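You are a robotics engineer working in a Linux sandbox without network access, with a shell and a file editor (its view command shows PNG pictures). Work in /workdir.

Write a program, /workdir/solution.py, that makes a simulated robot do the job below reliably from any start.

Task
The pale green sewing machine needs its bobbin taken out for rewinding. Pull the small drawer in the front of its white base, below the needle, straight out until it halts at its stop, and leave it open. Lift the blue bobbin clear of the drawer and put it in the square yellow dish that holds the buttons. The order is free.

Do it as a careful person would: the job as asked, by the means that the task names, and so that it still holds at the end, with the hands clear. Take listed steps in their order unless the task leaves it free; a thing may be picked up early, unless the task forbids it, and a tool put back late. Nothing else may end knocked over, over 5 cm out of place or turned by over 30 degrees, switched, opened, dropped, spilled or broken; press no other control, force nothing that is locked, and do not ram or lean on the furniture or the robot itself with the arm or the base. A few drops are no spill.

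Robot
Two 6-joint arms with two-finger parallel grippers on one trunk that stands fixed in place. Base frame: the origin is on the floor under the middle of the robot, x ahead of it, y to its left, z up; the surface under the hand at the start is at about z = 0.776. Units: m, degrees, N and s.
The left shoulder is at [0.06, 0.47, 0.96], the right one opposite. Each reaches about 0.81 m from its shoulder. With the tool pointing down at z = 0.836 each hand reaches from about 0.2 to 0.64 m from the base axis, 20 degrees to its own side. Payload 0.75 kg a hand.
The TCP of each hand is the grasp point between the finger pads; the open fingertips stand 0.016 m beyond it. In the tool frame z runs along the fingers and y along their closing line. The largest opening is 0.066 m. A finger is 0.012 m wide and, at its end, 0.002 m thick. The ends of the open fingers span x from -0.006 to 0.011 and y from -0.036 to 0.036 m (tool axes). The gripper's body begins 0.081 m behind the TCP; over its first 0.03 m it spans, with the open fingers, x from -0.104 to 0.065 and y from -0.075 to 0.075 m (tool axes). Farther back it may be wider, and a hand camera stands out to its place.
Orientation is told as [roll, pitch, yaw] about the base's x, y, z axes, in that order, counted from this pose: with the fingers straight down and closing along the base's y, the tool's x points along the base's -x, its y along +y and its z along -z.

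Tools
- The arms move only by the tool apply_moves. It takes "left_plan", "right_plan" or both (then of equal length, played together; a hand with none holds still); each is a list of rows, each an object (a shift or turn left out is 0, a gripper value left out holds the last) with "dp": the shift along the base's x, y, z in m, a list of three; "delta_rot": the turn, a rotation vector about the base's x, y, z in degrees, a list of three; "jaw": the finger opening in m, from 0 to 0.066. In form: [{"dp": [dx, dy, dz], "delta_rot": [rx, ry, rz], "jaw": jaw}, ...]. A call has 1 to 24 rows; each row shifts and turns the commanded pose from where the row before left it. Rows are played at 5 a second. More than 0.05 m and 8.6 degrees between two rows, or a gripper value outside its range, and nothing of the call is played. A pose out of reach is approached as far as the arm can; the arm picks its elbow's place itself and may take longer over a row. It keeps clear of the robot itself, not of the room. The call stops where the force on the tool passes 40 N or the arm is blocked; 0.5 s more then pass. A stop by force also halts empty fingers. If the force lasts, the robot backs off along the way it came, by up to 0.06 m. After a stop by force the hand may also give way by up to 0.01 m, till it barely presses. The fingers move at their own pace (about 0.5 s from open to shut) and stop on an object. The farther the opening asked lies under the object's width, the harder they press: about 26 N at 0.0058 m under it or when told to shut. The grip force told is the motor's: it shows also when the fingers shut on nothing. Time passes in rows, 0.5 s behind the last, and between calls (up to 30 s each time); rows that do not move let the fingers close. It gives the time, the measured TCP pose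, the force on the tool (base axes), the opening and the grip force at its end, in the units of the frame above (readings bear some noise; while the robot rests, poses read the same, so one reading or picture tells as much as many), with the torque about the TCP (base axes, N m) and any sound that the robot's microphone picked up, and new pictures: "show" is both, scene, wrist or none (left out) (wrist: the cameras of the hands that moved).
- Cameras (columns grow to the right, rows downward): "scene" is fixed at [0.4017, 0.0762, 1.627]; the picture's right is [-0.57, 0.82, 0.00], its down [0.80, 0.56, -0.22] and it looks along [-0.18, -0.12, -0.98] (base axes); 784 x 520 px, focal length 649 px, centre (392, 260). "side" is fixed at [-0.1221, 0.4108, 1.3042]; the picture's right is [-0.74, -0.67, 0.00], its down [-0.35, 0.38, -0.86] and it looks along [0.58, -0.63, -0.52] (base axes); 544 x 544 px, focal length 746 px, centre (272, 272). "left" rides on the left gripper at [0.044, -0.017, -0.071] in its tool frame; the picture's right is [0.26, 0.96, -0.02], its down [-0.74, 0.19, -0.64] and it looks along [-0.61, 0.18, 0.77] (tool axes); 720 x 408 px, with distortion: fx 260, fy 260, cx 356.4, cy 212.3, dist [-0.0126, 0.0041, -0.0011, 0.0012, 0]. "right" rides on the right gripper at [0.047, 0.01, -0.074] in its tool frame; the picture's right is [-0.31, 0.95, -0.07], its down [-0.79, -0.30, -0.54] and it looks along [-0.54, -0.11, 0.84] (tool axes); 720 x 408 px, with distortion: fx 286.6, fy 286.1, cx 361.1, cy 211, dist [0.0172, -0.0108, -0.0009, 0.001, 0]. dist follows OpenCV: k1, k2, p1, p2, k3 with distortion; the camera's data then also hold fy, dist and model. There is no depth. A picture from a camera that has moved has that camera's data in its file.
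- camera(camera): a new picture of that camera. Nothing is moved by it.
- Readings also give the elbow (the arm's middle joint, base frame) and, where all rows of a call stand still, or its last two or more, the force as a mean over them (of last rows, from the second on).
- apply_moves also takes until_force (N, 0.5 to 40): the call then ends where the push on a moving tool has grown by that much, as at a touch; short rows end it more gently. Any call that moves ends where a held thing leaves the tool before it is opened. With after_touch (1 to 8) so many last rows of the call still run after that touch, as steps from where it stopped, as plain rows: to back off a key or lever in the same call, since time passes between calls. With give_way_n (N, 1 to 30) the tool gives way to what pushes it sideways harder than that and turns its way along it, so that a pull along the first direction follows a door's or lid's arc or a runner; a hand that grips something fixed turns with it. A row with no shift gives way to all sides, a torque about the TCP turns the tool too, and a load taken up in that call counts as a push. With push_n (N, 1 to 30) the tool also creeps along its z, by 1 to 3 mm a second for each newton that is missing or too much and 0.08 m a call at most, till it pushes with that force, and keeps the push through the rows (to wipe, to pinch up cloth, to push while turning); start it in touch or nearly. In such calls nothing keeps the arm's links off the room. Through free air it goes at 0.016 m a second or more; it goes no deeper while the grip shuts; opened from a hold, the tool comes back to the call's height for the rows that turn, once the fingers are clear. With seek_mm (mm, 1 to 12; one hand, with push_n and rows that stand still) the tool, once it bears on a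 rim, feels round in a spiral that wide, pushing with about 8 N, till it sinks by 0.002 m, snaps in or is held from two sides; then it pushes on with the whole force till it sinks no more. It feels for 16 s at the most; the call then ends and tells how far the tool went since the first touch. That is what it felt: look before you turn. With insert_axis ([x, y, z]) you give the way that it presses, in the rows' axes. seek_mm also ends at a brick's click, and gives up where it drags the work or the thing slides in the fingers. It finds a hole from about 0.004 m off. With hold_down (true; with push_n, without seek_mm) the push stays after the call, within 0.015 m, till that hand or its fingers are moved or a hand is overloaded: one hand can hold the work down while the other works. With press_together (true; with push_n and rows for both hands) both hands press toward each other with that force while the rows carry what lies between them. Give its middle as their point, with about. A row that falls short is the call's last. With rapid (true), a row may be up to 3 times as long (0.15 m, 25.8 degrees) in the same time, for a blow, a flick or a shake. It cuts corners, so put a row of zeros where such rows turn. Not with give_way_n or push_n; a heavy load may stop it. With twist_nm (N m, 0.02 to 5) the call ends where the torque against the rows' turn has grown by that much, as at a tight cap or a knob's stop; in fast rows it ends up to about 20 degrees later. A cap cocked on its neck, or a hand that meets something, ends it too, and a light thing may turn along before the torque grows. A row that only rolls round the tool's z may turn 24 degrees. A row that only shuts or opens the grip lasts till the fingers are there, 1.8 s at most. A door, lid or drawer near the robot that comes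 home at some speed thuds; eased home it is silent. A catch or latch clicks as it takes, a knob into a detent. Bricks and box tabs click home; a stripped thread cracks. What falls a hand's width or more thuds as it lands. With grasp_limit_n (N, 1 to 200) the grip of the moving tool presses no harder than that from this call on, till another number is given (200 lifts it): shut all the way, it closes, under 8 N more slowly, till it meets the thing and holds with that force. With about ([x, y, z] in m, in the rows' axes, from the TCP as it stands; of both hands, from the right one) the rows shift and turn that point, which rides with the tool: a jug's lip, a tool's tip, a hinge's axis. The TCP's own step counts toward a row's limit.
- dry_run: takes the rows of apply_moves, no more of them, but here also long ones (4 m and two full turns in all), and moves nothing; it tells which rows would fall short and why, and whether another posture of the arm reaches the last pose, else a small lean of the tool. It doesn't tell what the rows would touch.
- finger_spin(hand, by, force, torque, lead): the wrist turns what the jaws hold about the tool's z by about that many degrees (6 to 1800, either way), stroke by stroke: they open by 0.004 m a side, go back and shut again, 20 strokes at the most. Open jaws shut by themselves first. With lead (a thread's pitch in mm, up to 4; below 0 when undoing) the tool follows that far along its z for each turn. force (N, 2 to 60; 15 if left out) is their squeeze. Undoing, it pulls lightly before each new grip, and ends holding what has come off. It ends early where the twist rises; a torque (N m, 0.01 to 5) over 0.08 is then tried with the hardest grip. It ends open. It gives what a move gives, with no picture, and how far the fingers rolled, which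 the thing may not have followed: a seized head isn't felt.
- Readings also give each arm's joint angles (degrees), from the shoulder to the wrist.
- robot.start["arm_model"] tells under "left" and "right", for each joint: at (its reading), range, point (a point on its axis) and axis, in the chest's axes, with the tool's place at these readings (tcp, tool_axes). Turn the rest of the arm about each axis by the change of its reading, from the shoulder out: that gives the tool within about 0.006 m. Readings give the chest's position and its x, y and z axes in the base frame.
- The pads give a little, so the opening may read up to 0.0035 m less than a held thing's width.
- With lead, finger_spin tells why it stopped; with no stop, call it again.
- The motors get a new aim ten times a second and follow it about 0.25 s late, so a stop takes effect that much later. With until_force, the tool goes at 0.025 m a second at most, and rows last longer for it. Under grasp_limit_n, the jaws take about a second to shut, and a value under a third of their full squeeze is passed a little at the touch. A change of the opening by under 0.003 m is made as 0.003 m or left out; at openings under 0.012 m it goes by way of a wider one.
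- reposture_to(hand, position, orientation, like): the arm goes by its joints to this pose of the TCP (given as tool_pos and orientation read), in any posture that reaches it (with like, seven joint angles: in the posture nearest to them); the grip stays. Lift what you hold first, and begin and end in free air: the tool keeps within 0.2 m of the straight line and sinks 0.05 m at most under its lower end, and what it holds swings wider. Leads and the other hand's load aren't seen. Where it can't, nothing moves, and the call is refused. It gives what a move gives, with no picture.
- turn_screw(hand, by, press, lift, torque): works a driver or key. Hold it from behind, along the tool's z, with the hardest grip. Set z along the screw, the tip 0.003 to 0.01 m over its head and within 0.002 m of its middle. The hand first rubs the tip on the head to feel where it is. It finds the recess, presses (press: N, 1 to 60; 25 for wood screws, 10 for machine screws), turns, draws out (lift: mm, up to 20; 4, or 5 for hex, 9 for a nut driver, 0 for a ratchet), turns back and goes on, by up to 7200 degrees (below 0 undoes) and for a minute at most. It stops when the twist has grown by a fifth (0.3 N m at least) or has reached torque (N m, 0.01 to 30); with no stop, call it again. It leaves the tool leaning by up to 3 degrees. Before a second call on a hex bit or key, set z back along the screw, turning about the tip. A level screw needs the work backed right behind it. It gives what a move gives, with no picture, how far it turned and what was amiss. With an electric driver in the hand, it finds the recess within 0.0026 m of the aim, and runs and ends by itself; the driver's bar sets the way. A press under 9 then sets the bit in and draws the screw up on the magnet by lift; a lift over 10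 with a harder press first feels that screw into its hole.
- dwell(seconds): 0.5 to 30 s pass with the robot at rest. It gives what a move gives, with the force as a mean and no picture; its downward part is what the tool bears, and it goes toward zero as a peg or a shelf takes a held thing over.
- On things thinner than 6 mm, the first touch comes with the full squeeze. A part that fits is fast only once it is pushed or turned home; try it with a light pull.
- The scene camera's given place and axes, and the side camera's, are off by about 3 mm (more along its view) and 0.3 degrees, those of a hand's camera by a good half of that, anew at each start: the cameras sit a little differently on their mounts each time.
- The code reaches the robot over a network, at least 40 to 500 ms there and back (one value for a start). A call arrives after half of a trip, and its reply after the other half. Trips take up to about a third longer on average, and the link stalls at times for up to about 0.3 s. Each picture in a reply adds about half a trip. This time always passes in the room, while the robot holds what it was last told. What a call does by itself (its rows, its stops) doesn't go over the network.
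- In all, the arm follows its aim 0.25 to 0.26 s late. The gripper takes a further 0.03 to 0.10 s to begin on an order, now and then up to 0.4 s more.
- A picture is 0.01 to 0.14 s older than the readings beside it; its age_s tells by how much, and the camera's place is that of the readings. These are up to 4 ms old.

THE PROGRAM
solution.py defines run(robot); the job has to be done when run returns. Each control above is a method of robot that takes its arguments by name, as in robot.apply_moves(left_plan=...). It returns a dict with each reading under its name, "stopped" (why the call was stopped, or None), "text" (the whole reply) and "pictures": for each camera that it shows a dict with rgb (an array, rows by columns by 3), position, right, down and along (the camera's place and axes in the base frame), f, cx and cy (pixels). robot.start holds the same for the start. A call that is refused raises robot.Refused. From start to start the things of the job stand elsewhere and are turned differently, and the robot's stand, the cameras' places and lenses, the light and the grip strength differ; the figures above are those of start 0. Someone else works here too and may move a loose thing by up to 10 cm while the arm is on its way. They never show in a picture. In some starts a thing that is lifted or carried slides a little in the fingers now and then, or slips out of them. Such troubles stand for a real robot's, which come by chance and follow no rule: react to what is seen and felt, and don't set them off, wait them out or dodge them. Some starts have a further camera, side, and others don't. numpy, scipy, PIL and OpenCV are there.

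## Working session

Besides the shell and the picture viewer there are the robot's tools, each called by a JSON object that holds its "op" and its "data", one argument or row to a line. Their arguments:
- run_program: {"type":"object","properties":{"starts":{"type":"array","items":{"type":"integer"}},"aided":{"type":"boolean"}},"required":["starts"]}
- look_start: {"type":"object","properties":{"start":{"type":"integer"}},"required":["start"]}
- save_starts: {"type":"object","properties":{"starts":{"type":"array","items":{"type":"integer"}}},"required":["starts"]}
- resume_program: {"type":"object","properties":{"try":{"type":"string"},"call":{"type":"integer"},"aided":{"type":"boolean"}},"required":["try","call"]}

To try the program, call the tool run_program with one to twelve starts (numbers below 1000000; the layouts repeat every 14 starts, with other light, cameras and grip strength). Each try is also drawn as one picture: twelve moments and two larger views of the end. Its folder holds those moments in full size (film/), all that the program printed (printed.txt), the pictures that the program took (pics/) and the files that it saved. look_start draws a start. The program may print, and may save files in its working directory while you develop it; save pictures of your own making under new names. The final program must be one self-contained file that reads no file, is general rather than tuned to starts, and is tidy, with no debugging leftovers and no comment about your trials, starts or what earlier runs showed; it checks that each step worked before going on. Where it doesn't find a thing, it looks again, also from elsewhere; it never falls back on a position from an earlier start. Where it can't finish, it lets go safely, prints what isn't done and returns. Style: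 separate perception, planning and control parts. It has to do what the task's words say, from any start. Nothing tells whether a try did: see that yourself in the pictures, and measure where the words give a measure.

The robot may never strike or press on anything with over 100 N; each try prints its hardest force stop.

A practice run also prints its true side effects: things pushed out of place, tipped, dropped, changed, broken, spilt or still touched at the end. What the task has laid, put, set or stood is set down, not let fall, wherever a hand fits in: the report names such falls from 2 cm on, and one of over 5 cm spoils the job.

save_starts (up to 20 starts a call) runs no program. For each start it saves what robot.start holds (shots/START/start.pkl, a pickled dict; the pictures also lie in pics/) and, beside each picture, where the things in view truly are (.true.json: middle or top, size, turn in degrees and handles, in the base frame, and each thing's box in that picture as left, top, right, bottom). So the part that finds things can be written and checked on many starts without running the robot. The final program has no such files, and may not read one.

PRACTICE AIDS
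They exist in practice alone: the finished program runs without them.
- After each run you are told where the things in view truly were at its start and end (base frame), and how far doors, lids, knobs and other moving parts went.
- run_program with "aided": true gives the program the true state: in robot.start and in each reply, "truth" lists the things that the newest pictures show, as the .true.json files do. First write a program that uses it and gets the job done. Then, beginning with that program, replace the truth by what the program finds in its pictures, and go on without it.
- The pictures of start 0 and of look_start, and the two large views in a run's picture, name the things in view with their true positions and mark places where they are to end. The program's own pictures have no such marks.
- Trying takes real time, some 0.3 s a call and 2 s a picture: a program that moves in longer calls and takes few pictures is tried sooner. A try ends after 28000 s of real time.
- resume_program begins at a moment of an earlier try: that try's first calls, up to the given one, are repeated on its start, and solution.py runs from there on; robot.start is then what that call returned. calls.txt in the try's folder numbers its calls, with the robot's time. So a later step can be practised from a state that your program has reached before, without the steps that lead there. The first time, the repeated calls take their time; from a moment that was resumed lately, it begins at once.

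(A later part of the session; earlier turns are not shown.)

```bash
cd /workdir; cat dev/src/80_job.py dev/rec.py; cat dev/rv.py dev/ed.py
```

```text
# --------------------------------------------------------------------------------------
# The job
# --------------------------------------------------------------------------------------

class Job:
    """The steps of the task, each checked and, where it went wrong, taken again."""

    ATTEMPTS = 12
    CLEAR_HEIGHT = 70 * MM

    def __init__(self, robot):
        self.robot = robot
        self.arms = [Arm(robot, name) for name in ("left", "right")]
        self.fixed_cameras = [name for name in ("scene", "side") if name in robot.start["pictures"]]
        self.scene, self.hands, self.hand = None, [], None
        self.drawer_open = self.bobbin_placed = False

    def perform(self):
        self.survey()
        for _ in range(self.ATTEMPTS):
            try:
                if not self.drawer_open:
                    self.open_drawer()
                if not self.bobbin_placed:
                    self.move_bobbin()
                self.inspect_drawer()
                return
            except Trouble as trouble:
                print(f"Setback: {trouble}")
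                self.back_off()

    def undone(self):
        return [text for done, text in ((self.drawer_open, "the drawer is not open to its stop"),
                                        (self.bobbin_placed, "the bobbin is not in the dish"))
                if not done]

    # ---- getting in and out of the way

    def park(self, arm):
        """Draws a hand back and swings it aside, out of the way of cameras and other hand."""
        side = np.sign(arm.kinematics.shoulder[1])
        beside = self.scene.frame[1, 3] + BASE[int(side > 0), 1] + side * 0.2 if self.scene else side * 0.45
        place = np.array([0.29, side * np.clip(side * beside, 0.14, 0.8), 1.05])
        back = np.array([min(place[0] - arm.tool[0, 3], 0), 0, max(1.0 - arm.tool[2, 3], 0)])
        arm.urge(back, rows=3 + int(np.linalg.norm(back) / (20 * MM)))
        arm.reposture(pose(place, POINTING_DOWN))

    def dismiss(self):
        if self.hand:
            self.hand.rise(self.CLEAR_HEIGHT)
            self.park(self.hand.arm)
            self.hand = None

    def employ(self, hand):
        """Makes this the working hand: brings it before the drawer, where it takes its bearings."""
        if hand is not self.hand:
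            self.dismiss()
            self.hand = hand
            self.look_at_drawer(grid(mm(-30) - self.scene.extension, mm(-20, 20), mm(30)), 0.19)

    def back_off(self):
        self.hand.arm.slacken()
        self.hand.arm.set_jaw(max(self.hand.arm.jaw + 6 * MM, 24 * MM))
        self.hand.rise(self.CLEAR_HEIGHT)
        self.hand.arm.reposture(self.hand.arm.tool)

    # ---- looking

    def fixed_views(self, frame):
        """New pictures from the fixed cameras, posed in a frame, with the arms left out."""
        views = []
        for name in self.fixed_cameras:
            picture = take_picture(self.robot, name)
            views.append(View(picture, inverse(frame) @ camera_pose(picture)))
            for hull in (hull for arm in self.arms for hull in arm.hulls()):
                views[-1].mask_out(hull, camera_pose(picture))
        return views

    def survey(self):
        """Calibrates the hand cameras, moves the arms aside and finds machine and dish."""
        pictures = self.robot.start["pictures"]
        mounts = [calibrate_mount(pictures[arm.name], inverse(arm.tool) @ camera_pose(pictures[arm.name]),
                                  arm.jaw)[0] for arm in self.arms]
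        frame = locate_machine([View(pictures[name], camera_pose(pictures[name]))
                                for name in self.fixed_cameras])
        self.scene = None if frame is None else Scene(frame)
        for arm in self.arms:
            self.park(arm)
        views = self.fixed_views(np.eye(4))
        frame = locate_machine(views)
        if frame is None:
            raise Trouble("the sewing machine was not found")
        for view in views:
            view.frame = inverse(frame) @ view.frame
        self.scene = Scene(frame, dish=surest(map(find_dish, views)))
        self.hands = [Hand(arm, mount, self.scene) for arm, mount in zip(self.arms, mounts)]

    def look_at_drawer(self, points, distance, earlier=()):
        """A view of these points in which the hand has found the drawer."""
        hand, eyes = self.hand, list(earlier)
        for _ in range(3):
            hand.travel(hand.planner.viewpoint(hand.tool, points, distance, eyes), JAW_OPEN)
            view = hand.picture()
            if hand.take_bearings(view, drawer_moved=True):
                return view
            eyes.append(view.eye)
        raise Trouble("the drawer was not found")

    def inspect_drawer(self, earlier=()):
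        """Looks into the drawer and checks that it is out at its stop."""
        view = self.look_at_drawer(grid(mm(-42, -25, -8), mm(-14, 14), mm(27)), 0.155, earlier)
        self.drawer_open = self.scene.extension > DRAWER_TRAVEL - 1.5 * MM
        if not self.drawer_open:
            raise Trouble("the drawer is short of its stop")
        return view

    def look_for_dish(self, view):
        """Finds the dish in the hand's view, or else by the fixed cameras."""
        dish = find_dish(view) or surest(map(find_dish, self.fixed_views(self.scene.frame)))
        if dish is None:
            raise Trouble("the dish was not found")
        self.scene.dish = dish

    # ---- the drawer

    def open_drawer(self):
        opened = Scene(self.scene.frame, DRAWER_TRAVEL, self.scene.dish)
        typical = Bobbin(drawn(TRAY_INSIDE, DRAWER_TRAVEL).mean(0) * [1, 1, 0] + UP * 21 * MM, UP)
        self.employ(max(self.hands, key=lambda hand: hand.planner.handle_grip(False).merit + Planner(
            hand.arm.kinematics, hand.bearing, hand.mount, opened).bobbin_grip(typical).merit))
        hand = self.hand
        grip = hand.planner.handle_grip(False)
        hand.travel(shifted(grip.tool, mm(-20, 0, 45)), grip.jaw)
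        for offset in (mm(-8, 0, 18), mm(0, 0, 0)):
            if not hand.take_bearings(hand.picture()):
                raise Trouble("the handle was lost from sight")
            hand.settle(shifted(grip.tool, offset))
        hand.arm.set_jaw(0)
        if abs(hand.arm.jaw - grip.width) > 4 * MM:
            raise Trouble("the fingers missed the handle")
        stop = shifted(hand.tool, OUTWARD * (DRAWER_TRAVEL - self.scene.extension))
        if hand.miss(stop)[0] > 6 * MM:
            hand.go(shifted(stop, -OUTWARD * 4 * MM), 5 * MM, free=False)
        hand.feel_along(OUTWARD * 2 * MM, 20, lambda: 2 if hand.miss(stop)[0] < 4 * MM else 6)
        self.scene.extension = DRAWER_TRAVEL - max(hand.miss(stop)[0], 0)
        hand.arm.slacken()
        hand.arm.set_jaw(grip.width + 12 * MM)
        hand.go(shifted(hand.tool, mm(-6, 0, 25)), free=False)
        hand.rise(self.CLEAR_HEIGHT)

    # ---- the bobbin

    def move_bobbin(self):
        view = self.inspect_drawer()
        bobbin = find_bobbin_near(view, self.scene, mm(-25, 0, 0), 22 * MM, needs_thread=False)
        if bobbin is None:
            raise Trouble("the bobbin was not found")
        self.employ(max(self.hands, key=lambda hand: hand.planner.bobbin_grip(bobbin).merit
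                        + 2 * (hand is self.hand)))
        self.set_down(self.pick_up(bobbin))

    def pick_up(self, bobbin):
        """Grips the bobbin and lifts it; gives how it sits in the tool frame."""
        hand = self.hand
        grip = hand.planner.bobbin_grip(bobbin)
        if grip.tool is None:
            raise Trouble("the bobbin is out of reach")
        hand.travel(raised(grip.tool, 45 * MM), grip.jaw)
        for height in mm(24, 12, 11):
            view = hand.picture()
            hand.take_bearings(view)
            seen = find_bobbin_near(view, self.scene, bobbin.middle, 8 * MM, needs_thread=False)
            if seen:
                grip.tool, bobbin = shifted(grip.tool, seen.middle - bobbin.middle), seen
            hand.settle(raised(grip.tool, height), 0.9 * MM)
        hand.go(grip.tool, 3 * MM, free=False)
        hand.picture()
        hand.arm.set_jaw(grip.width + CAGE_PLAY)
        shift = hand.planner.seat(grip, bobbin)
        hand.go(shifted(grip.tool, shift), 3 * MM, free=False)
        hand.arm.set_jaw(0)
        if abs(hand.arm.jaw - grip.width + MM) > 3 * MM:
            raise Trouble("the fingers missed the bobbin")
        held = Bobbin(apply(inverse(hand.tool), bobbin.middle + shift * [1, 1, 0]) * [1, 0, 1],
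                      bobbin.axis @ hand.tool[:3, :3])
        hand.go(raised(hand.tool, 35 * MM), 4 * MM, free=False)
        return held

    def set_down(self, held):
        hand = self.hand
        load = held.middle + grid(*[mm(-7, 7)] * 3)
        for _ in range(4):
            spot = self.scene.dish.free_spot
            release = hand.planner.release_pose(hand.tool, held, spot)
            if release is None:
                raise Trouble("the dish is out of reach")
            hand.travel(raised(release, 36 * MM), load=load)
            self.look_for_dish(hand.picture())
            if np.linalg.norm(self.scene.dish.free_spot - spot) < 15 * MM:
                break
        release = shifted(release, self.scene.dish.free_spot - spot)
        hand.go(raised(release, 25 * MM))
        hand.go(raised(release, 7 * MM), 4 * MM, free=False)
        hand.feel_along(-UP * 2.5 * MM, 8, lambda: 1)
        hand.arm.set_jaw(hand.arm.jaw + 8 * MM)
        hand.rise(45 * MM)
        hand.picture()
        self.bobbin_placed = True


def run(robot):
    job = Job(robot)
    try:
        job.perform()
    except Trouble as trouble:
        print(f"Giving up: {trouble}")
    job.dismiss()
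    print("Not done: " + "; ".join(job.undone()) if job.undone() else "Done.")


# ---- dev only: recording and logging
import pickle as _pk, time as _time, traceback as _tb
_LOG=open('log.txt','w'); _REC=[]; _ST={'truth':{},'n':0,'job':None}; _VIEWS=[]
def _p(*a): print('%3d'%_ST['n'],*a,file=_LOG,flush=True)
def _v(x,k=1000): return '('+' '.join('%.1f'%(a*k) for a in x)+')'
def _ang(T):
    if T is None: return 'None'
    a=Rotation.from_matrix(T[:3,:3]@POINTING_DOWN).as_euler('ZXY',degrees=True); return 'h%.0f p%.0f r%.0f'%(a[0],-a[2],a[1])
class _Robot:
    def __init__(s,r): s._r=r; s.start=r.start; s.Refused=r.Refused; s._truth(r.start)
    def _truth(s,r):
        for t in r.get('truth') or []:
            if 'centre' in t and t['name']!='sewing button':
                old=_ST['truth'].get(t['name']); _ST['truth'][t['name']]=t
                if old and t['name'] not in('fitted bobbin','sewing machine bobbin drawer') and np.linalg.norm(np.subtract(old['centre'],t['centre']))>.004: _p('!! MOVED',t['name'],old['centre'],t['centre'])
    def __getattr__(s,n):
        def f(**k):
            _ST['n']+=1
            try: r=getattr(s._r,n)(**k)
            except s.Refused as e: _p('!! REFUSED',n,e); _REC.append((n,k,str(e))); raise
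            _REC.append((n,k,r)); s._truth(r)
            if n!='camera': _ST['last']=r
            if r.get('stopped'): _p('!! STOPPED',r['stopped'])
            odd=[l for l in r['text'].split('\n') if not l.startswith(('left','right','time','chest'))or 'short' in l]
            if odd and n!='camera': _p('!! TEXT',odd)
            return r
        return f
def _wrap(owner,name,after):
    f=owner[name] if isinstance(owner,dict) else getattr(owner,name)
    def g(*a,**k):
        r=f(*a,**k)
        try: after(r,*a,**k)
        except Exception: _p('logerr',name,_tb.format_exc())
        return r
    if isinstance(owner,dict): owner[name]=g
    else: setattr(owner,name,g)
def _trueM():
    T=_ST['truth']
    if 'M' not in _ST:
        REF={'sewing machine':(0.095,-0.1243),'sewing machine start button':(0.037,-0.2443),'sewing machine power switch':(0.030,-0.2993),'sewing machine bobbin winder':(0.107,-0.2593),'sewing machine needle bar':(0.089,0),'sewing machine hand wheel':(0.101,-0.3433),'sewing machine presser foot':(0.110,0.0427)}
        n=[k for k in REF if k in T]; A=np.array([REF[k] for k in n]); B=np.array([T[k]['centre'][:2] for k in n])
        a=(A-A.mean(0))@[1,1j]; b=(B-B.mean(0))@[1,1j]; th=np.angle((b*a.conj()).sum())
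        M=pose([0,0,T['sewing machine']['foot_top_z'][0]],turn(UP*th)); M[:2,3]=B.mean(0)-M[:2,:2]@A.mean(0)
        if 'sewing machine needle bar' not in T: return M
        _ST['M']=M
    return _ST['M']
def _t(name):
    t=_ST['truth'].get(name)
    if not t: return ''
    return 'TRUE '+('%.1f'%(t['now']*1000) if 'now' in t else _v(apply(inverse(_trueM()),t['centre']))+' tilt %s'%t.get('tilt'))
def _force(a): return _v(_ST['last'][a.name+'_ft_force'],1)
_wrap(Hand,'go',lambda r,h,g,*a,**k:_p('  go',h.arm.name[0],_v(apply(g,PAD)),_ang(g),'miss',_v(h.miss(g)),'jaw %.1f'%(h.arm.jaw*1000),'' if k.get('free',True) else 'contact'))
_wrap(Arm,'urge',lambda r,a,o,**k:_p('  urge',_v(o),'->',_v(apply(_ST['job'].hand.tool,PAD)) if _ST['job'].hand else '',_force(a)))
_wrap(Arm,'set_jaw',lambda r,a,j:_p('  jaw %.1f -> %.1f'%(j*1000,a.jaw*1000),_ST['last'][a.name+'_gripper_force'],_v(apply(_ST['job'].hand.tool,PAD)) if _ST['job'].hand else ''))
def _pic(v,h): _ST['before']=h.tool; v.n=_ST['n']; _VIEWS.append((v,dict(n=v.n,exp=v.frame,hand=h.arm.name,jaw=h.arm.jaw,mount=h.mount,truth=dict(_ST['truth']),e=h.scene.extension,dish=h.scene.dish and (h.scene.dish.frame,h.scene.dish.side)))); _p('picture',_t('fitted bobbin'))
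_wrap(Hand,'picture',_pic)
def _fix(vs,j,frame):
    for i,v in enumerate(vs): v.n=_ST['n']-len(vs)+1+i; _VIEWS.append((v,dict(n=v.n,exp=v.frame,hand=j.fixed_cameras[i],truth=dict(_ST['truth']),e=j.scene.extension if j.scene else 0,dish=j.scene and j.scene.dish and (j.scene.dish.frame,j.scene.dish.side))))
_wrap(Job,'fixed_views',_fix)
_wrap(Hand,'take_bearings',lambda r,h,v,**k:_p('bearings',r,'q %.2f'%getattr(v,'quality',-1),'ext %.1f'%(h.scene.extension*1000),_t('sewing machine bobbin drawer'),'jump',_v(h.miss(_ST['before'])),_v(difference(h.tool,_ST['before'])[3:],57.3)))
_b=lambda r: r and '%s %s c%.2f'%(_v(r.middle),'up' if r.upright else _v(r.axis,1),r.certainty)
_wrap(globals(),'find_bobbin_near',lambda r,*a,**k:_p('bobbin',_b(r),_t('fitted bobbin')))
_wrap(globals(),'search_bobbin',lambda r,*a,**k:_p('search',_b(r),_t('fitted bobbin')))
_wrap(globals(),'find_dish',lambda r,*a,**k:_p('dish',r and (_v(r.middle),_v(r.free_spot),'c%.2f'%r.certainty),_t('button saucer')))
_wrap(globals(),'locate_machine',lambda r,*a,**k:_p('machine',None if r is None else (_v(r[:3,3]),'err',_v(difference(r,_trueM())*[1,1,1,.0573,.0573,.0573]) if _ST['truth'] else '')))
for _n in('bobbin_grip','handle_grip'): _wrap(Planner,_n,lambda r,p,*a,_n=_n:_p(_n,'LR'[int(p.kinematics.shoulder[1]<0)],_ang(r.tool),'jaw %.1f merit %.1f'%(r.jaw*1000,r.merit)))
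_wrap(Job,'__init__',lambda r,j,*a:_ST.update(job=j))
_run=run; _print=print
def print(*a,**k):
    if 'file' not in k: _p('>>',*a)
    _print(*a,**k)
def run(robot):
    t=_time.process_time()
    try: _run(_Robot(robot))
    finally:
        _p('cpu %.0f'%(_time.process_time()-t),[np.degrees(a.lead).round(1).tolist() for a in _ST['job'].arms])
        _pk.dump(dict(start=robot.start,rec=_REC,M=_ST.get('M'),views=[dict(d,frame=v.frame,free=np.packbits(v.free>.99,axis=1)) for v,d in _VIEWS]),open('rec.pkl','wb'))
"""rv.py RUNDIR [n...] : montage of the run's pictures with overlays"""
import pickle,sys,cv2,glob
sys.path.insert(0,'/workdir/dev')
from mont import mont
from sol import *
from ov3 import dots,wire,crop
def load(d):
    if not d.startswith('runs'): d=glob.glob('/workdir/runs/%s_start%s'%tuple(d.split(':')))[0]
    R=pickle.load(open(d+'/rec.pkl','rb')); out=[]
    for l in R['views']:
        p=R['rec'][l['n']-1][2]['pictures'][l['hand']]; v=View(p,l['frame']); v.free=np.unpackbits(l['free'],axis=1)[:,:v.free.shape[1]].astype(np.float32); v.l=l; v.pic=p; out.append(v)
    return R,out
if __name__=='__main__':
    ims=[];lab=[]
    for a in sys.argv[2:]:
        d,*ns=a.split(','); R,V=load(d)
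        for v in V:
            l=v.l
            if ns and str(l['n']) not in ns: continue
            im=(255*(v.rgb[...,::-1]/255)**.85).astype(np.uint8).copy()
            cv2.drawContours(im,cv2.findContours(np.uint8(v.free<.5),cv2.RETR_LIST,cv2.CHAIN_APPROX_SIMPLE)[0],-1,(255,0,255),1)
            if l['hand'][0] in 'lr': dots(im,v.project(machine_outline(v.eye,l['e']).points),(0,0,255),.8)
            ims.append(cv2.resize(im,None,fx=408/im.shape[0],fy=408/im.shape[0],interpolation=cv2.INTER_AREA)); lab.append('%s %d'%(d,l['n']))
    sc=float(sys.argv[1]); mont(ims,int(2.5/sc),'/workdir/dev/a.png',sc,lab)
def rep(f,a,b,n=1):
    f='/workdir/dev/src/'+f; s=open(f).read(); assert s.count(a)>=1,('missing',a[:60]); assert n==0 or s.count(a)==n,('count',s.count(a),a[:60]); open(f,'w').write(s.replace(a,b))
def between(f,a,b,new):
    f='/workdir/dev/src/'+f; s=open(f).read(); i=s.index(a); j=s.index(b,i+1) if b else len(s); open(f,'w').write(s[:i]+new+s[j:])
```

```bash
cd /workdir; cut -c1-170 runs/010_start0/log.txt | head -150
```

```text
  0 machine ('(449.6 85.4 774.2)', 'err', '(-2.4 1.1 -1.8 0.0 0.0 0.2)')
  1   urge (-35.2 0.0 0.0) ->  (11.7 -14.4 3.7)
  3   urge (-48.3 0.0 0.0) ->  (12.3 18.2 5.1)
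  6 machine ('(449.8 85.4 773.9)', 'err', '(-2.2 1.2 -2.1 0.0 0.0 0.2)')
  6 dish ('(-83.9 -179.2 0.0)', '(-82.9 -178.2 3.5)', 'c1.00') TRUE (-83.0 -180.3 10.0) tilt 0
  6 dish ('(-81.3 -182.8 0.0)', '(-81.3 -182.8 3.5)', 'c1.00') TRUE (-83.0 -180.3 10.0) tilt 0
  6 handle_grip L h-0 p30 r0 jaw 62.0 merit 0.0
  6 bobbin_grip L h180 p-15 r0 jaw 31.9 merit -0.2
  6 handle_grip R h-0 p35 r12 jaw 62.0 merit -9.4
  6 bobbin_grip R h15 p30 r5 jaw 27.6 merit -6.9
  7   go l (-120.6 133.9 186.8) h-0 p-0 r0 miss (-0.1 -1.4 1.1) jaw 65.9 
  8   go l (-81.5 -15.2 112.6) h-0 p-0 r0 miss (0.1 0.8 -1.1) jaw 65.9 
  9 picture TRUE (26.0 11.7 20.0) tilt 0
  9 bearings True q 0.97 ext 0.0 TRUE 0.0 jump (-1.1 -2.7 -1.5) (0.9 -1.6 0.5)
  9 handle_grip L h-0 p30 r0 jaw 62.0 merit 0.0
 10   go l (-59.8 -8.5 88.7) h4 p18 r3 miss (0.0 -0.3 -1.8) jaw 61.9 
 11   go l (-37.1 0.0 67.4) h-0 p30 r0 miss (-0.2 -0.2 0.1) jaw 61.9 
 12 picture TRUE (26.0 11.7 20.0) tilt 0
 12 bearings True q 0.93 ext 0.0 TRUE 0.0 jump (-1.3 -4.5 -0.3) (-1.3 0.3 -0.9)
 13   go l (-25.1 0.0 40.4) h-0 p30 r0 miss (-0.3 0.3 0.6) jaw 61.9 
 14 picture TRUE (26.0 11.7 20.0) tilt 0
 14 bearings True q 0.85 ext 0.0 TRUE 0.0 jump (-0.1 -0.6 -0.3) (0.0 -0.0 -0.1)
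 15   go l (-17.1 0.0 22.4) h-0 p30 r0 miss (0.1 -0.6 0.3) jaw 61.9 
 16   jaw 0.0 -> 44.3 26.0 (-16.7 -0.5 22.6)
 17   go l (-67.7 -0.5 22.6) h0 p30 r0 miss (1.8 0.5 0.0) jaw 44.3 contact
 18   urge (-2.0 0.0 0.0) -> (-68.2 0.1 22.6) (10.9 -15.3 -7.0)
 19   urge (-2.0 0.0 0.0) -> (-69.4 0.2 22.6) (10.6 -15.6 -8.0)
 20   urge (-2.0 0.0 0.0) -> (-71.9 0.2 22.9) (11.0 -17.7 -8.6)
 21   urge (-2.0 0.0 0.0) -> (-72.0 0.3 22.9) (14.6 -18.6 -10.6)
 22   urge (-2.0 0.0 0.0) -> (-72.1 0.3 23.0) (15.5 -16.5 -11.0)
 24   jaw 56.8 -> 56.5 0.1 (-72.1 0.5 23.1)
 25   go l (-78.1 0.5 48.1) h1 p30 r-0 miss (-1.0 0.3 -1.0) jaw 56.5 contact
 26   go l (-79.1 0.8 77.5) h1 p30 r0 miss (-1.0 -0.0 -1.3) jaw 56.5 contact
 28   go l (-94.3 13.7 81.7) h15 p-10 r-30 miss (0.4 -0.1 1.7) jaw 65.9 
 29   go l (-54.3 13.7 81.7) h15 p-10 r-30 miss (-0.1 2.2 -1.0) jaw 65.9 
 30 picture TRUE (-29.0 11.7 20.0) tilt 0
 30 bearings True q 1.00 ext 55.1 TRUE 55.0 jump (-0.2 4.7 -3.6) (1.8 0.9 0.3)
 30 bobbin (-28.7 11.8 21.0) up c0.74 TRUE (-29.0 11.7 20.0) tilt 0
 30 bobbin_grip L h158 p-15 r0 jaw 27.3 merit -5.8
 30 bobbin_grip R h22 p30 r10 jaw 26.8 merit -13.3
 30 bobbin_grip L h158 p-15 r0 jaw 27.3 merit -5.8
 31   go l (-94.6 20.7 77.1) h15 p-10 r-27 miss (0.4 -0.4 1.2) jaw 27.1 
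 34   go l (-28.7 11.8 72.3) h158 p-15 r0 miss (1.6 -2.6 0.1) jaw 27.1 
 35 picture TRUE (-29.0 11.7 20.0) tilt 0
 35 bearings True q 0.79 ext 55.2 TRUE 55.0 jump (2.0 -2.3 1.7) (-1.3 -1.2 0.1)
 35 bobbin (-28.0 11.7 21.0) up c1.00 TRUE (-29.0 11.7 20.0) tilt 0
 36   go l (-28.0 11.7 51.3) h158 p-15 r0 miss (-0.9 -1.1 -1.2) jaw 27.1 
 37   go l (-28.0 11.7 51.3) h158 p-15 r0 miss (0.3 0.2 -0.8) jaw 27.1 
 38 picture TRUE (-29.0 11.7 20.0) tilt 0
 38 bearings True q 0.83 ext 55.3 TRUE 55.0 jump (-0.0 0.0 -0.1) (-0.1 -0.1 -0.1)
 38 bobbin (-27.7 12.1 21.0) up c0.89 TRUE (-29.0 11.7 20.0) tilt 0
 39   go l (-27.7 12.1 39.3) h158 p-15 r0 miss (-0.0 -0.5 -1.3) jaw 27.1 
 40 picture TRUE (-29.0 11.7 20.0) tilt 0
 40 bearings True q 0.82 ext 55.2 TRUE 55.0 jump (-0.3 -0.5 0.1) (-0.1 -0.2 -0.1)
 40 bobbin (-27.6 11.6 21.0) up c0.78 TRUE (-29.0 11.7 20.0) tilt 0
 41   go l (-27.6 11.6 27.3) h158 p-15 r0 miss (0.4 0.0 3.9) jaw 26.9 contact
 42 picture TRUE (-29.0 11.7 20.0) tilt 0
 43   jaw 21.7 -> 22.3 1.1 (-25.8 13.2 31.1)
 44   go l (-28.4 9.7 27.3) h158 p-15 r0 miss (1.2 -1.1 1.0) jaw 21.8 contact
 45   jaw 0.0 -> 18.7 25.6 (-27.3 8.5 28.2)
 46   go l (-27.3 8.5 63.2) h158 p-15 r0 miss (-0.5 -0.9 -2.2) jaw 18.7 contact
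 47   go l (-27.8 7.6 73.0) h158 p-15 r0 miss (0.7 -0.8 -2.1) jaw 18.7 
 48   go l (-81.6 -177.4 54.4) h147 p-21 r10 miss (-0.5 -0.6 -2.4) jaw 18.7 
 49 picture TRUE (-84.0 -179.3 45.0) tilt 12
 49 dish None TRUE (-83.0 -180.3 10.0) tilt 0
 51 dish None TRUE (-83.0 -180.3 10.0) tilt 0
 51 dish None TRUE (-83.0 -180.3 10.0) tilt 0
 51 >> Setback: the dish was not found
 53   jaw 24.7 -> 24.6 0.1 (-82.3 -176.4 51.7)
 54   go l (-82.3 -176.4 79.1) h147 p-21 r10 miss (-1.6 0.3 -6.1) jaw 24.6 contact
 56   go l (-53.7 -100.8 77.1) h148 p-19 r-10 miss (0.8 0.8 -2.7) jaw 65.9 
 57   go l (-23.9 -26.7 84.6) h150 p-20 r-30 miss (-0.3 0.1 -0.4) jaw 65.9 
 58 picture TRUE (-84.0 -206.3 14.0) tilt 90
 58 bearings True q 0.82 ext 53.9 TRUE 53.9 jump (1.1 -1.9 0.8) (-0.3 -0.3 -0.1)
 58 bobbin (-48.4 -22.7 21.0) up c0.41 TRUE (-84.0 -206.3 14.0) tilt 90
 58 bobbin_grip L h142 p-10 r0 jaw 27.1 merit -10.0
 58 bobbin_grip R h120 p15 r-15 jaw 26.7 merit -9.9
 58 bobbin_grip L h142 p-10 r0 jaw 27.1 merit -10.0
 59   go l (-35.7 -25.7 78.5) h144 p-12 r-15 miss (-0.6 -0.1 1.1) jaw 27.1 
 60   go l (-48.4 -22.7 72.0) h142 p-10 r0 miss (-0.9 -0.1 -0.3) jaw 27.1 
 61 picture TRUE (-84.0 -206.3 14.0) tilt 90
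 61 bearings True q 0.88 ext 54.2 TRUE 53.9 jump (-0.9 3.1 -0.5) (0.6 0.3 0.5)
 61 bobbin (-46.9 -20.8 21.0) up c0.55 TRUE (-84.0 -206.3 14.0) tilt 90
 62   go l (-46.9 -20.8 51.0) h142 p-10 r0 miss (0.0 0.2 1.5) jaw 27.1 
 63 picture TRUE (-84.0 -206.3 14.0) tilt 90
 63 bearings True q 0.84 ext 54.2 TRUE 53.9 jump (-0.2 -0.5 -0.2) (0.0 0.1 -0.1)
 63 bobbin (-45.8 -21.0 21.0) up c0.46 TRUE (-84.0 -206.3 14.0) tilt 90
 64   go l (-45.8 -21.0 39.0) h142 p-10 r0 miss (6.2 0.7 12.3) jaw 26.5 
 65   go l (-45.8 -21.0 39.0) h142 p-10 r0 miss (6.2 0.7 12.2) jaw 26.5 
 66   go l (-45.8 -21.0 39.0) h142 p-10 r0 miss (5.9 0.6 12.2) jaw 26.2 
 67   go l (-45.8 -21.0 39.0) h142 p-10 r0 miss (5.2 0.1 11.9) jaw 25.8 
 68 picture TRUE (-84.0 -206.3 14.0) tilt 90
 68 bearings True q 0.82 ext 53.8 TRUE 48.2 jump (-5.2 0.0 0.5) (-0.0 0.4 -0.0)
 68 bobbin (-45.5 -21.1 21.0) up c0.47 TRUE (-84.0 -206.3 14.0) tilt 90
 69   go l (-45.5 -21.1 38.0) h142 p-10 r0 miss (-8.0 1.9 -16.2) jaw 27.1 
 70   go l (-45.5 -21.1 38.0) h142 p-10 r0 miss (-1.2 -1.6 0.8) jaw 27.1 
 71   go l (-45.5 -21.1 38.0) h142 p-10 r0 miss (-4.6 -3.0 1.4) jaw 27.1 
 72   go l (-45.5 -21.1 38.0) h142 p-10 r0 miss (-4.6 1.0 -13.1) jaw 27.3 
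 73   go l (-45.5 -21.1 27.0) h142 p-10 r0 miss (0.1 -0.2 0.2) jaw 27.3 contact
 74 picture TRUE (-84.0 -206.3 14.0) tilt 90
 75   jaw 21.7 -> 22.7 1.2 (-45.7 -21.9 27.4)
 76   go l (-47.9 -24.3 24.3) h142 p-10 r0 miss (-1.0 1.1 -2.3) jaw 22.7 contact
 77   jaw 0.0 -> 16.8 26.0 (-50.2 -26.2 22.1)
 78 !! STOPPED stopped in row 10 (left hand): the force on the tool passed its limit at 40 N (the readings are from after the stop); the commanded pose is now the measure
 78 !! TEXT ['stops so far: 1, the hardest at 40 N', 'stopped in row 10 (left hand): the force on the tool passed its limit at 40 N (the readings are from after the stop)
 78 >> Setback: stopped in row 10 (left hand): the force on the tool passed its limit at 40 N (the readings are from after the stop); the commanded pose is now the measur
 79 !! TEXT ['stops so far: 1, the hardest at 40 N']
 80 !! TEXT ['stops so far: 1, the hardest at 40 N']
 80   jaw 24.0 -> 23.5 0.1 (-56.1 -26.0 24.8)
 81 !! TEXT ['stops so far: 1, the hardest at 40 N']
 81   go l (-56.1 -26.0 76.1) h142 p-8 r-0 miss (1.6 -4.2 11.7) jaw 23.5 contact
 82 !! TEXT ['stops so far: 1, the hardest at 40 N']
 83 !! TEXT ['stops so far: 1, the hardest at 40 N']
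 83   go l (-38.8 -30.8 83.4) h138 p-9 r-15 miss (-5.3 -1.0 -9.0) jaw 65.9 
 84 !! TEXT ['stops so far: 1, the hardest at 40 N']
 84   go l (-22.2 -32.3 81.7) h135 p-10 r-30 miss (-4.1 -1.1 -5.1) jaw 65.9 
 85 picture TRUE (-84.0 -206.3 14.0) tilt 90
 85 bearings True q 0.84 ext 54.4 TRUE 55.0 jump (7.9 -3.8 -0.9) (-0.0 -0.7 -0.0)
 85 bobbin None TRUE (-84.0 -206.3 14.0) tilt 90
 85 >> Setback: the bobbin was not found
 86 !! TEXT ['stops so far: 1, the hardest at 40 N']
 87 !! TEXT ['stops so far: 1, the hardest at 40 N']
 87   jaw 71.9 -> 65.9 0.0 (-18.8 -36.9 76.1)
 88 !! TEXT ['stops so far: 1, the hardest at 40 N']
 88   go l (-18.8 -36.9 93.0) h135 p-10 r-30 miss (-1.8 -1.5 0.5) jaw 65.9 contact
 89 !! TEXT ['stops so far: 1, the hardest at 40 N']
 90 !! TEXT ['stops so far: 1, the hardest at 40 N']
 90   go l (-21.6 -34.9 86.3) h135 p-10 r-30 miss (0.3 -0.6 1.4) jaw 65.9 
 91 !! TEXT ['stops so far: 1, the hardest at 40 N']
 91   go l (-22.2 -32.3 81.7) h135 p-10 r-30 miss (-0.4 -0.0 0.5) jaw 65.9 
 92 picture TRUE (-84.0 -206.3 14.0) tilt 90
 92 bearings True q 0.79 ext 54.5 TRUE 55.0 jump (0.3 -0.2 0.1) (0.1 0.0 0.0)
 92 bobbin None TRUE (-84.0 -206.3 14.0) tilt 90
 92 >> Setback: the bobbin was not found
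 93 !! TEXT ['stops so far: 1, the hardest at 40 N']
 94 !! TEXT ['stops so far: 1, the hardest at 40 N']
 94   jaw 71.9 -> 65.9 0.1 (-22.9 -31.7 80.4)
 95 !! TEXT ['stops so far: 1, the hardest at 40 N']
 95   go l (-22.9 -31.7 93.0) h135 p-10 r-30 miss (-2.1 -1.2 -2.1) jaw 65.9 contact
 96 !! TEXT ['stops so far: 1, the hardest at 40 N']
 97 !! TEXT ['stops so far: 1, the hardest at 40 N']
 97   go l (-24.0 -32.2 85.1) h135 p-10 r-30 miss (0.3 2.0 -1.4) jaw 65.9 
 98 !! TEXT ['stops so far: 1, the hardest at 40 N']
 98   go l (-22.2 -32.3 81.7) h135 p-10 r-30 miss (-2.1 -0.3 -2.1) jaw 65.9 
 99 picture TRUE (-84.0 -206.3 14.0) tilt 90
 99 bearings True q 0.85 ext 54.4 TRUE 55.0 jump (0.0 -0.2 -0.1) (0.1 0.0 0.0)
 99 bobbin (-48.3 -22.9 21.0) up c0.35 TRUE (-84.0 -206.3 14.0) tilt 90
 99 bobbin_grip L h128 p-20 r5 jaw 26.8 merit -9.8
 99 bobbin_grip R h112 p20 r-15 jaw 25.2 merit -10.8
 99 bobbin_grip L h128 p-20 r5 jaw 26.8 merit -9.8
```

```bash
cd /workdir; for s in 3 7 12; do echo == $s; grep -B5 -A2 -m2 'STOPPED' runs/010_start$s/log.txt | cut -c1-220; done
```

```text
== 3
 85   go l (-47.4 -17.9 39.1) h135 p10 r0 miss (6.7 0.4 11.8) jaw 25.7 
 86   go l (-47.4 -17.9 39.1) h135 p10 r0 miss (4.0 0.3 11.6) jaw 25.7 
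 87 picture TRUE (-66.5 -98.7 10.0) tilt 0
 87 bearings True q 0.66 ext 54.6 TRUE 51.6 jump (0.0 -1.2 3.8) (-0.1 0.3 -0.0)
 87 bobbin None TRUE (-66.5 -98.7 10.0) tilt 0
 88 !! STOPPED stopped in row 4 (left hand): the force on the tool passed its limit at 44 N (the readings are from after the stop); the commanded pose is now the measured one
 88 !! TEXT ['stops so far: 1, the hardest at 44 N', 'stopped in row 4 (left hand): the force on the tool passed its limit at 44 N (the readings are from after the stop); the commanded pose is now the measured one']
 88 >> Setback: stopped in row 4 (left hand): the force on the tool passed its limit at 44 N (the readings are from after the stop); the commanded pose is now the measured one
== 7
 81   go r (-1.2 -14.9 25.5) h180 p-35 r-10 miss (-1.0 7.8 6.2) jaw 28.9 contact
 82 picture TRUE (-1.3 -9.7 21.0) tilt 0
 83   jaw 21.7 -> 21.8 0.0 (-0.9 -8.4 29.5)
 84   go r (-1.2 -14.9 25.5) h180 p-35 r-10 miss (-1.1 3.1 4.9) jaw 20.4 contact
 85   jaw 0.0 -> 18.5 32.9 (-2.8 -12.8 30.3)
 86 !! STOPPED stopped in row 10 (right hand): the force on the tool passed its limit at 40 N (the readings are from after the stop); the commanded pose is now the measured one
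 86 !! TEXT ['stops so far: 1, the hardest at 40 N', 'stopped in row 10 (right hand): the force on the tool passed its limit at 40 N (the readings are from after the stop); the commanded pose is now the measured one']
 86 >> Setback: stopped in row 10 (right hand): the force on the tool passed its limit at 40 N (the readings are from after the stop); the commanded pose is now the measured one
--
105 !! TEXT ['stops so far: 1, the hardest at 40 N']
105   go r (-4.6 -14.8 39.9) h-150 p-40 r0 miss (8.0 2.6 28.1) jaw 26.6 
106 picture TRUE (-4.6 -13.5 21.0) tilt 0
106 bearings True q 0.81 ext 54.0 TRUE 53.8 jump (-0.3 -0.0 0.4) (0.0 -0.0 -0.0)
106 bobbin (-4.7 -14.9 21.0) up c0.95 TRUE (-4.6 -13.5 21.0) tilt 0
107 !! STOPPED stopped in row 2 (right hand): the force on the tool passed its limit at 40 N (the readings are from after the stop); the commanded pose is now the measured one
107 !! TEXT ['stops so far: 2, the hardest at 40 N', 'stopped in row 2 (right hand): the force on the tool passed its limit at 40 N (the readings are from after the stop); the commanded pose is now the measured one']
107 >> Setback: stopped in row 2 (right hand): the force on the tool passed its limit at 40 N (the readings are from after the stop); the commanded pose is now the measured one
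== 12
 83 picture TRUE (-112.6 -163.2 12.0) tilt 165
 83 bearings True q 0.99 ext 51.6 TRUE 51.3 jump (-0.8 0.1 0.1) (0.0 0.0 -0.0)
 83 bobbin None TRUE (-112.6 -163.2 12.0) tilt 165
 84   go r (-47.4 20.2 37.7) h45 p5 r0 miss (7.4 0.5 13.6) jaw 25.4 
 85   go r (-47.4 20.2 37.7) h45 p5 r0 miss (7.5 0.5 13.1) jaw 25.4 
 86 !! STOPPED stopped in row 4 (right hand): the force on the tool passed its limit at 40 N (the readings are from after the stop); the commanded pose is now the measured one
 86 !! TEXT ['stops so far: 1, the hardest at 40 N', 'stopped in row 4 (right hand): the force on the tool passed its limit at 40 N (the readings are from after the stop); the commanded pose is now the measured one']
 86 >> Setback: stopped in row 4 (right hand): the force on the tool passed its limit at 40 N (the readings are from after the stop); the commanded pose is now the measured one
```

```bash
cd /workdir; for s in 7; do echo == $s; grep -v 'TEXT' runs/010_start$s/log.txt | awk '{print} /Setback/{c++; if(c==1) exit}' | cut -c1-150 | tail -n +12; done
```

```text
== 7
  8   go l (-82.6 -10.0 105.4) h-0 p-0 r0 miss (0.1 1.8 -1.9) jaw 65.9 
  9 picture TRUE (30.7 -10.9 21.0) tilt 0
  9 bearings True q 0.94 ext 0.0 TRUE 0.0 jump (2.6 -2.4 -3.4) (1.9 -2.4 -3.6)
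  9 handle_grip L h-0 p30 r0 jaw 62.0 merit 0.0
 10   go l (-58.6 -5.3 83.8) h1 p18 r3 miss (0.4 0.4 -2.3) jaw 62.2 
 11   go l (-37.1 0.0 67.4) h-0 p30 r0 miss (-0.8 0.8 0.3) jaw 62.2 
 12 picture TRUE (30.7 -10.9 21.0) tilt 0
 12 bearings True q 0.96 ext 0.1 TRUE 0.0 jump (-0.0 2.2 -0.6) (0.6 0.1 -0.6)
 13   go l (-25.1 0.0 40.4) h-0 p30 r0 miss (0.7 0.1 1.7) jaw 62.2 
 14 picture TRUE (30.7 -10.9 21.0) tilt 0
 14 bearings True q 0.86 ext 0.1 TRUE 0.0 jump (-0.4 -0.4 0.2) (0.0 0.0 -0.1)
 15   go l (-17.1 0.0 22.4) h-0 p30 r0 miss (1.1 -0.5 0.5) jaw 62.2 
 16   go l (-17.1 0.0 22.4) h-0 p30 r0 miss (1.6 -3.8 1.6) jaw 62.2 
 17   go l (-17.1 0.0 22.4) h-0 p30 r0 miss (-1.3 1.9 -2.9) jaw 62.2 
 18   go l (-17.1 0.0 22.4) h-0 p30 r0 miss (1.5 0.2 -1.2) jaw 62.2 
 19   jaw 0.0 -> 44.4 33.1 (-15.4 -0.1 21.4)
 20   go l (-66.2 -0.1 21.4) h-1 p30 r0 miss (1.2 0.3 0.2) jaw 44.4 contact
 21   urge (-2.0 0.0 0.0) -> (-67.2 -0.0 21.7) (11.9 -13.9 -1.5)
 22   urge (-2.0 0.0 0.0) -> (-69.7 0.3 21.5) (11.4 -15.8 -1.9)
 23   urge (-2.0 0.0 0.0) -> (-70.3 0.4 21.5) (13.7 -20.0 -2.8)
 24   urge (-2.0 0.0 0.0) -> (-70.7 0.1 21.6) (16.6 -21.9 -5.3)
 26   jaw 56.8 -> 56.2 0.0 (-70.8 1.0 21.3)
 27   go l (-76.8 1.0 46.3) h-0 p31 r-0 miss (-1.1 0.1 1.9) jaw 56.2 contact
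 28   go l (-77.9 1.1 77.6) h-0 p30 r-0 miss (-1.8 -0.2 0.4) jaw 56.2 contact
 29   go l (-64.0 -5.8 78.1) h22 p12 r-10 miss (-0.9 1.9 -2.5) jaw 65.9 
 30   go l (-48.3 -12.5 78.1) h45 p-10 r-15 miss (0.7 -0.1 -0.4) jaw 65.9 
 31 picture TRUE (-24.5 -11.2 21.0) tilt 0
 31 bearings True q 1.00 ext 54.7 TRUE 55.0 jump (4.2 -3.0 -0.0) (0.2 -0.6 0.5)
 31 bobbin (-23.9 -11.2 21.0) up c0.81 TRUE (-24.5 -11.2 21.0) tilt 0
 31 bobbin_grip L h15 p35 r0 jaw 27.3 merit -11.5
 31 bobbin_grip R h30 p30 r0 jaw 26.6 merit -9.2
 32   go l (-43.3 -15.5 85.1) h46 p-9 r-15 miss (1.9 2.4 1.3) jaw 65.9 contact
 33   urge (-148.7 0.0 120.5) -> (-182.2 -8.3 220.0) (7.7 -10.8 -0.7)
 35   go r (-174.5 -274.8 185.2) h2 p-0 r16 miss (0.3 1.2 1.7) jaw 65.9 
 36   go r (-122.2 -30.9 113.1) h0 p-10 r30 miss (-0.8 -1.4 -2.1) jaw 65.9 
 37 picture TRUE (-24.5 -11.2 21.0) tilt 0
 37 bearings True q 0.99 ext 55.2 TRUE 55.0 jump (2.7 -2.8 0.7) (0.7 2.3 -2.6)
 37 bobbin_grip R h22 p35 r0 jaw 26.5 merit -9.0
 38   go r (-120.3 -35.1 141.7) h-4 p-13 r30 miss (-0.2 -0.0 -6.2) jaw 27.0 
 39   go r (-23.9 -11.2 103.3) h22 p35 r0 miss (-1.0 -1.6 -3.5) jaw 27.0 
 40   go r (-23.9 -11.2 73.3) h22 p35 r0 miss (-0.1 -2.2 -2.0) jaw 27.0 
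 41 picture TRUE (-24.5 -11.2 21.0) tilt 0
 41 bearings False q 0.30 ext 55.2 TRUE 55.0 jump (0.0 0.0 0.0) (0.0 0.0 0.0)
 41 bobbin (-29.7 -17.7 21.0) up c0.70 TRUE (-24.5 -11.2 21.0) tilt 0
 42   go r (-29.7 -17.7 52.3) h22 p35 r0 miss (0.5 0.4 -0.5) jaw 27.0 
 43 picture TRUE (-24.5 -11.2 21.0) tilt 0
 43 bearings True q 0.88 ext 55.2 TRUE 55.0 jump (2.6 4.1 2.2) (1.2 -0.3 -0.1)
 43 bobbin (-25.1 -11.9 21.0) up c0.68 TRUE (-24.5 -11.2 21.0) tilt 0
 44   go r (-25.1 -11.9 40.3) h22 p35 r0 miss (-1.9 -2.0 -3.6) jaw 27.0 
 45   go r (-25.1 -11.9 40.3) h22 p35 r0 miss (-0.7 0.1 -2.8) jaw 27.0 
 46   go r (-25.1 -11.9 40.3) h22 p35 r0 miss (-1.1 -0.6 -2.5) jaw 27.0 
 47   go r (-25.1 -11.9 40.3) h22 p35 r0 miss (-0.3 -1.2 -2.7) jaw 27.0 
 48 picture TRUE (-24.5 -11.2 21.0) tilt 0
 48 bearings True q 0.84 ext 55.5 TRUE 55.0 jump (-0.3 0.1 -0.1) (-0.1 0.0 -0.0)
 48 bobbin (-25.8 -12.4 21.0) up c0.40 TRUE (-24.5 -11.2 21.0) tilt 0
 49   go r (-25.8 -12.4 39.3) h22 p35 r0 miss (0.3 1.0 1.6) jaw 27.0 
 50   go r (-25.8 -12.4 39.3) h22 p35 r0 miss (0.2 -0.1 -0.0) jaw 27.0 
 51   go r (-25.8 -12.4 28.3) h22 p35 r0 miss (0.5 0.3 3.6) jaw 27.0 contact
 52 picture TRUE (-24.5 -11.2 21.0) tilt 0
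 53   jaw 21.7 -> 22.2 0.1 (-23.9 -12.8 31.5)
 54   go r (-22.7 -19.8 28.3) h22 p35 r0 miss (1.4 0.1 0.9) jaw 21.8 contact
 55   jaw 0.0 -> 0.0 26.0 (-18.6 -21.6 31.4)
 55 >> Setback: the fingers missed the bobbin
```

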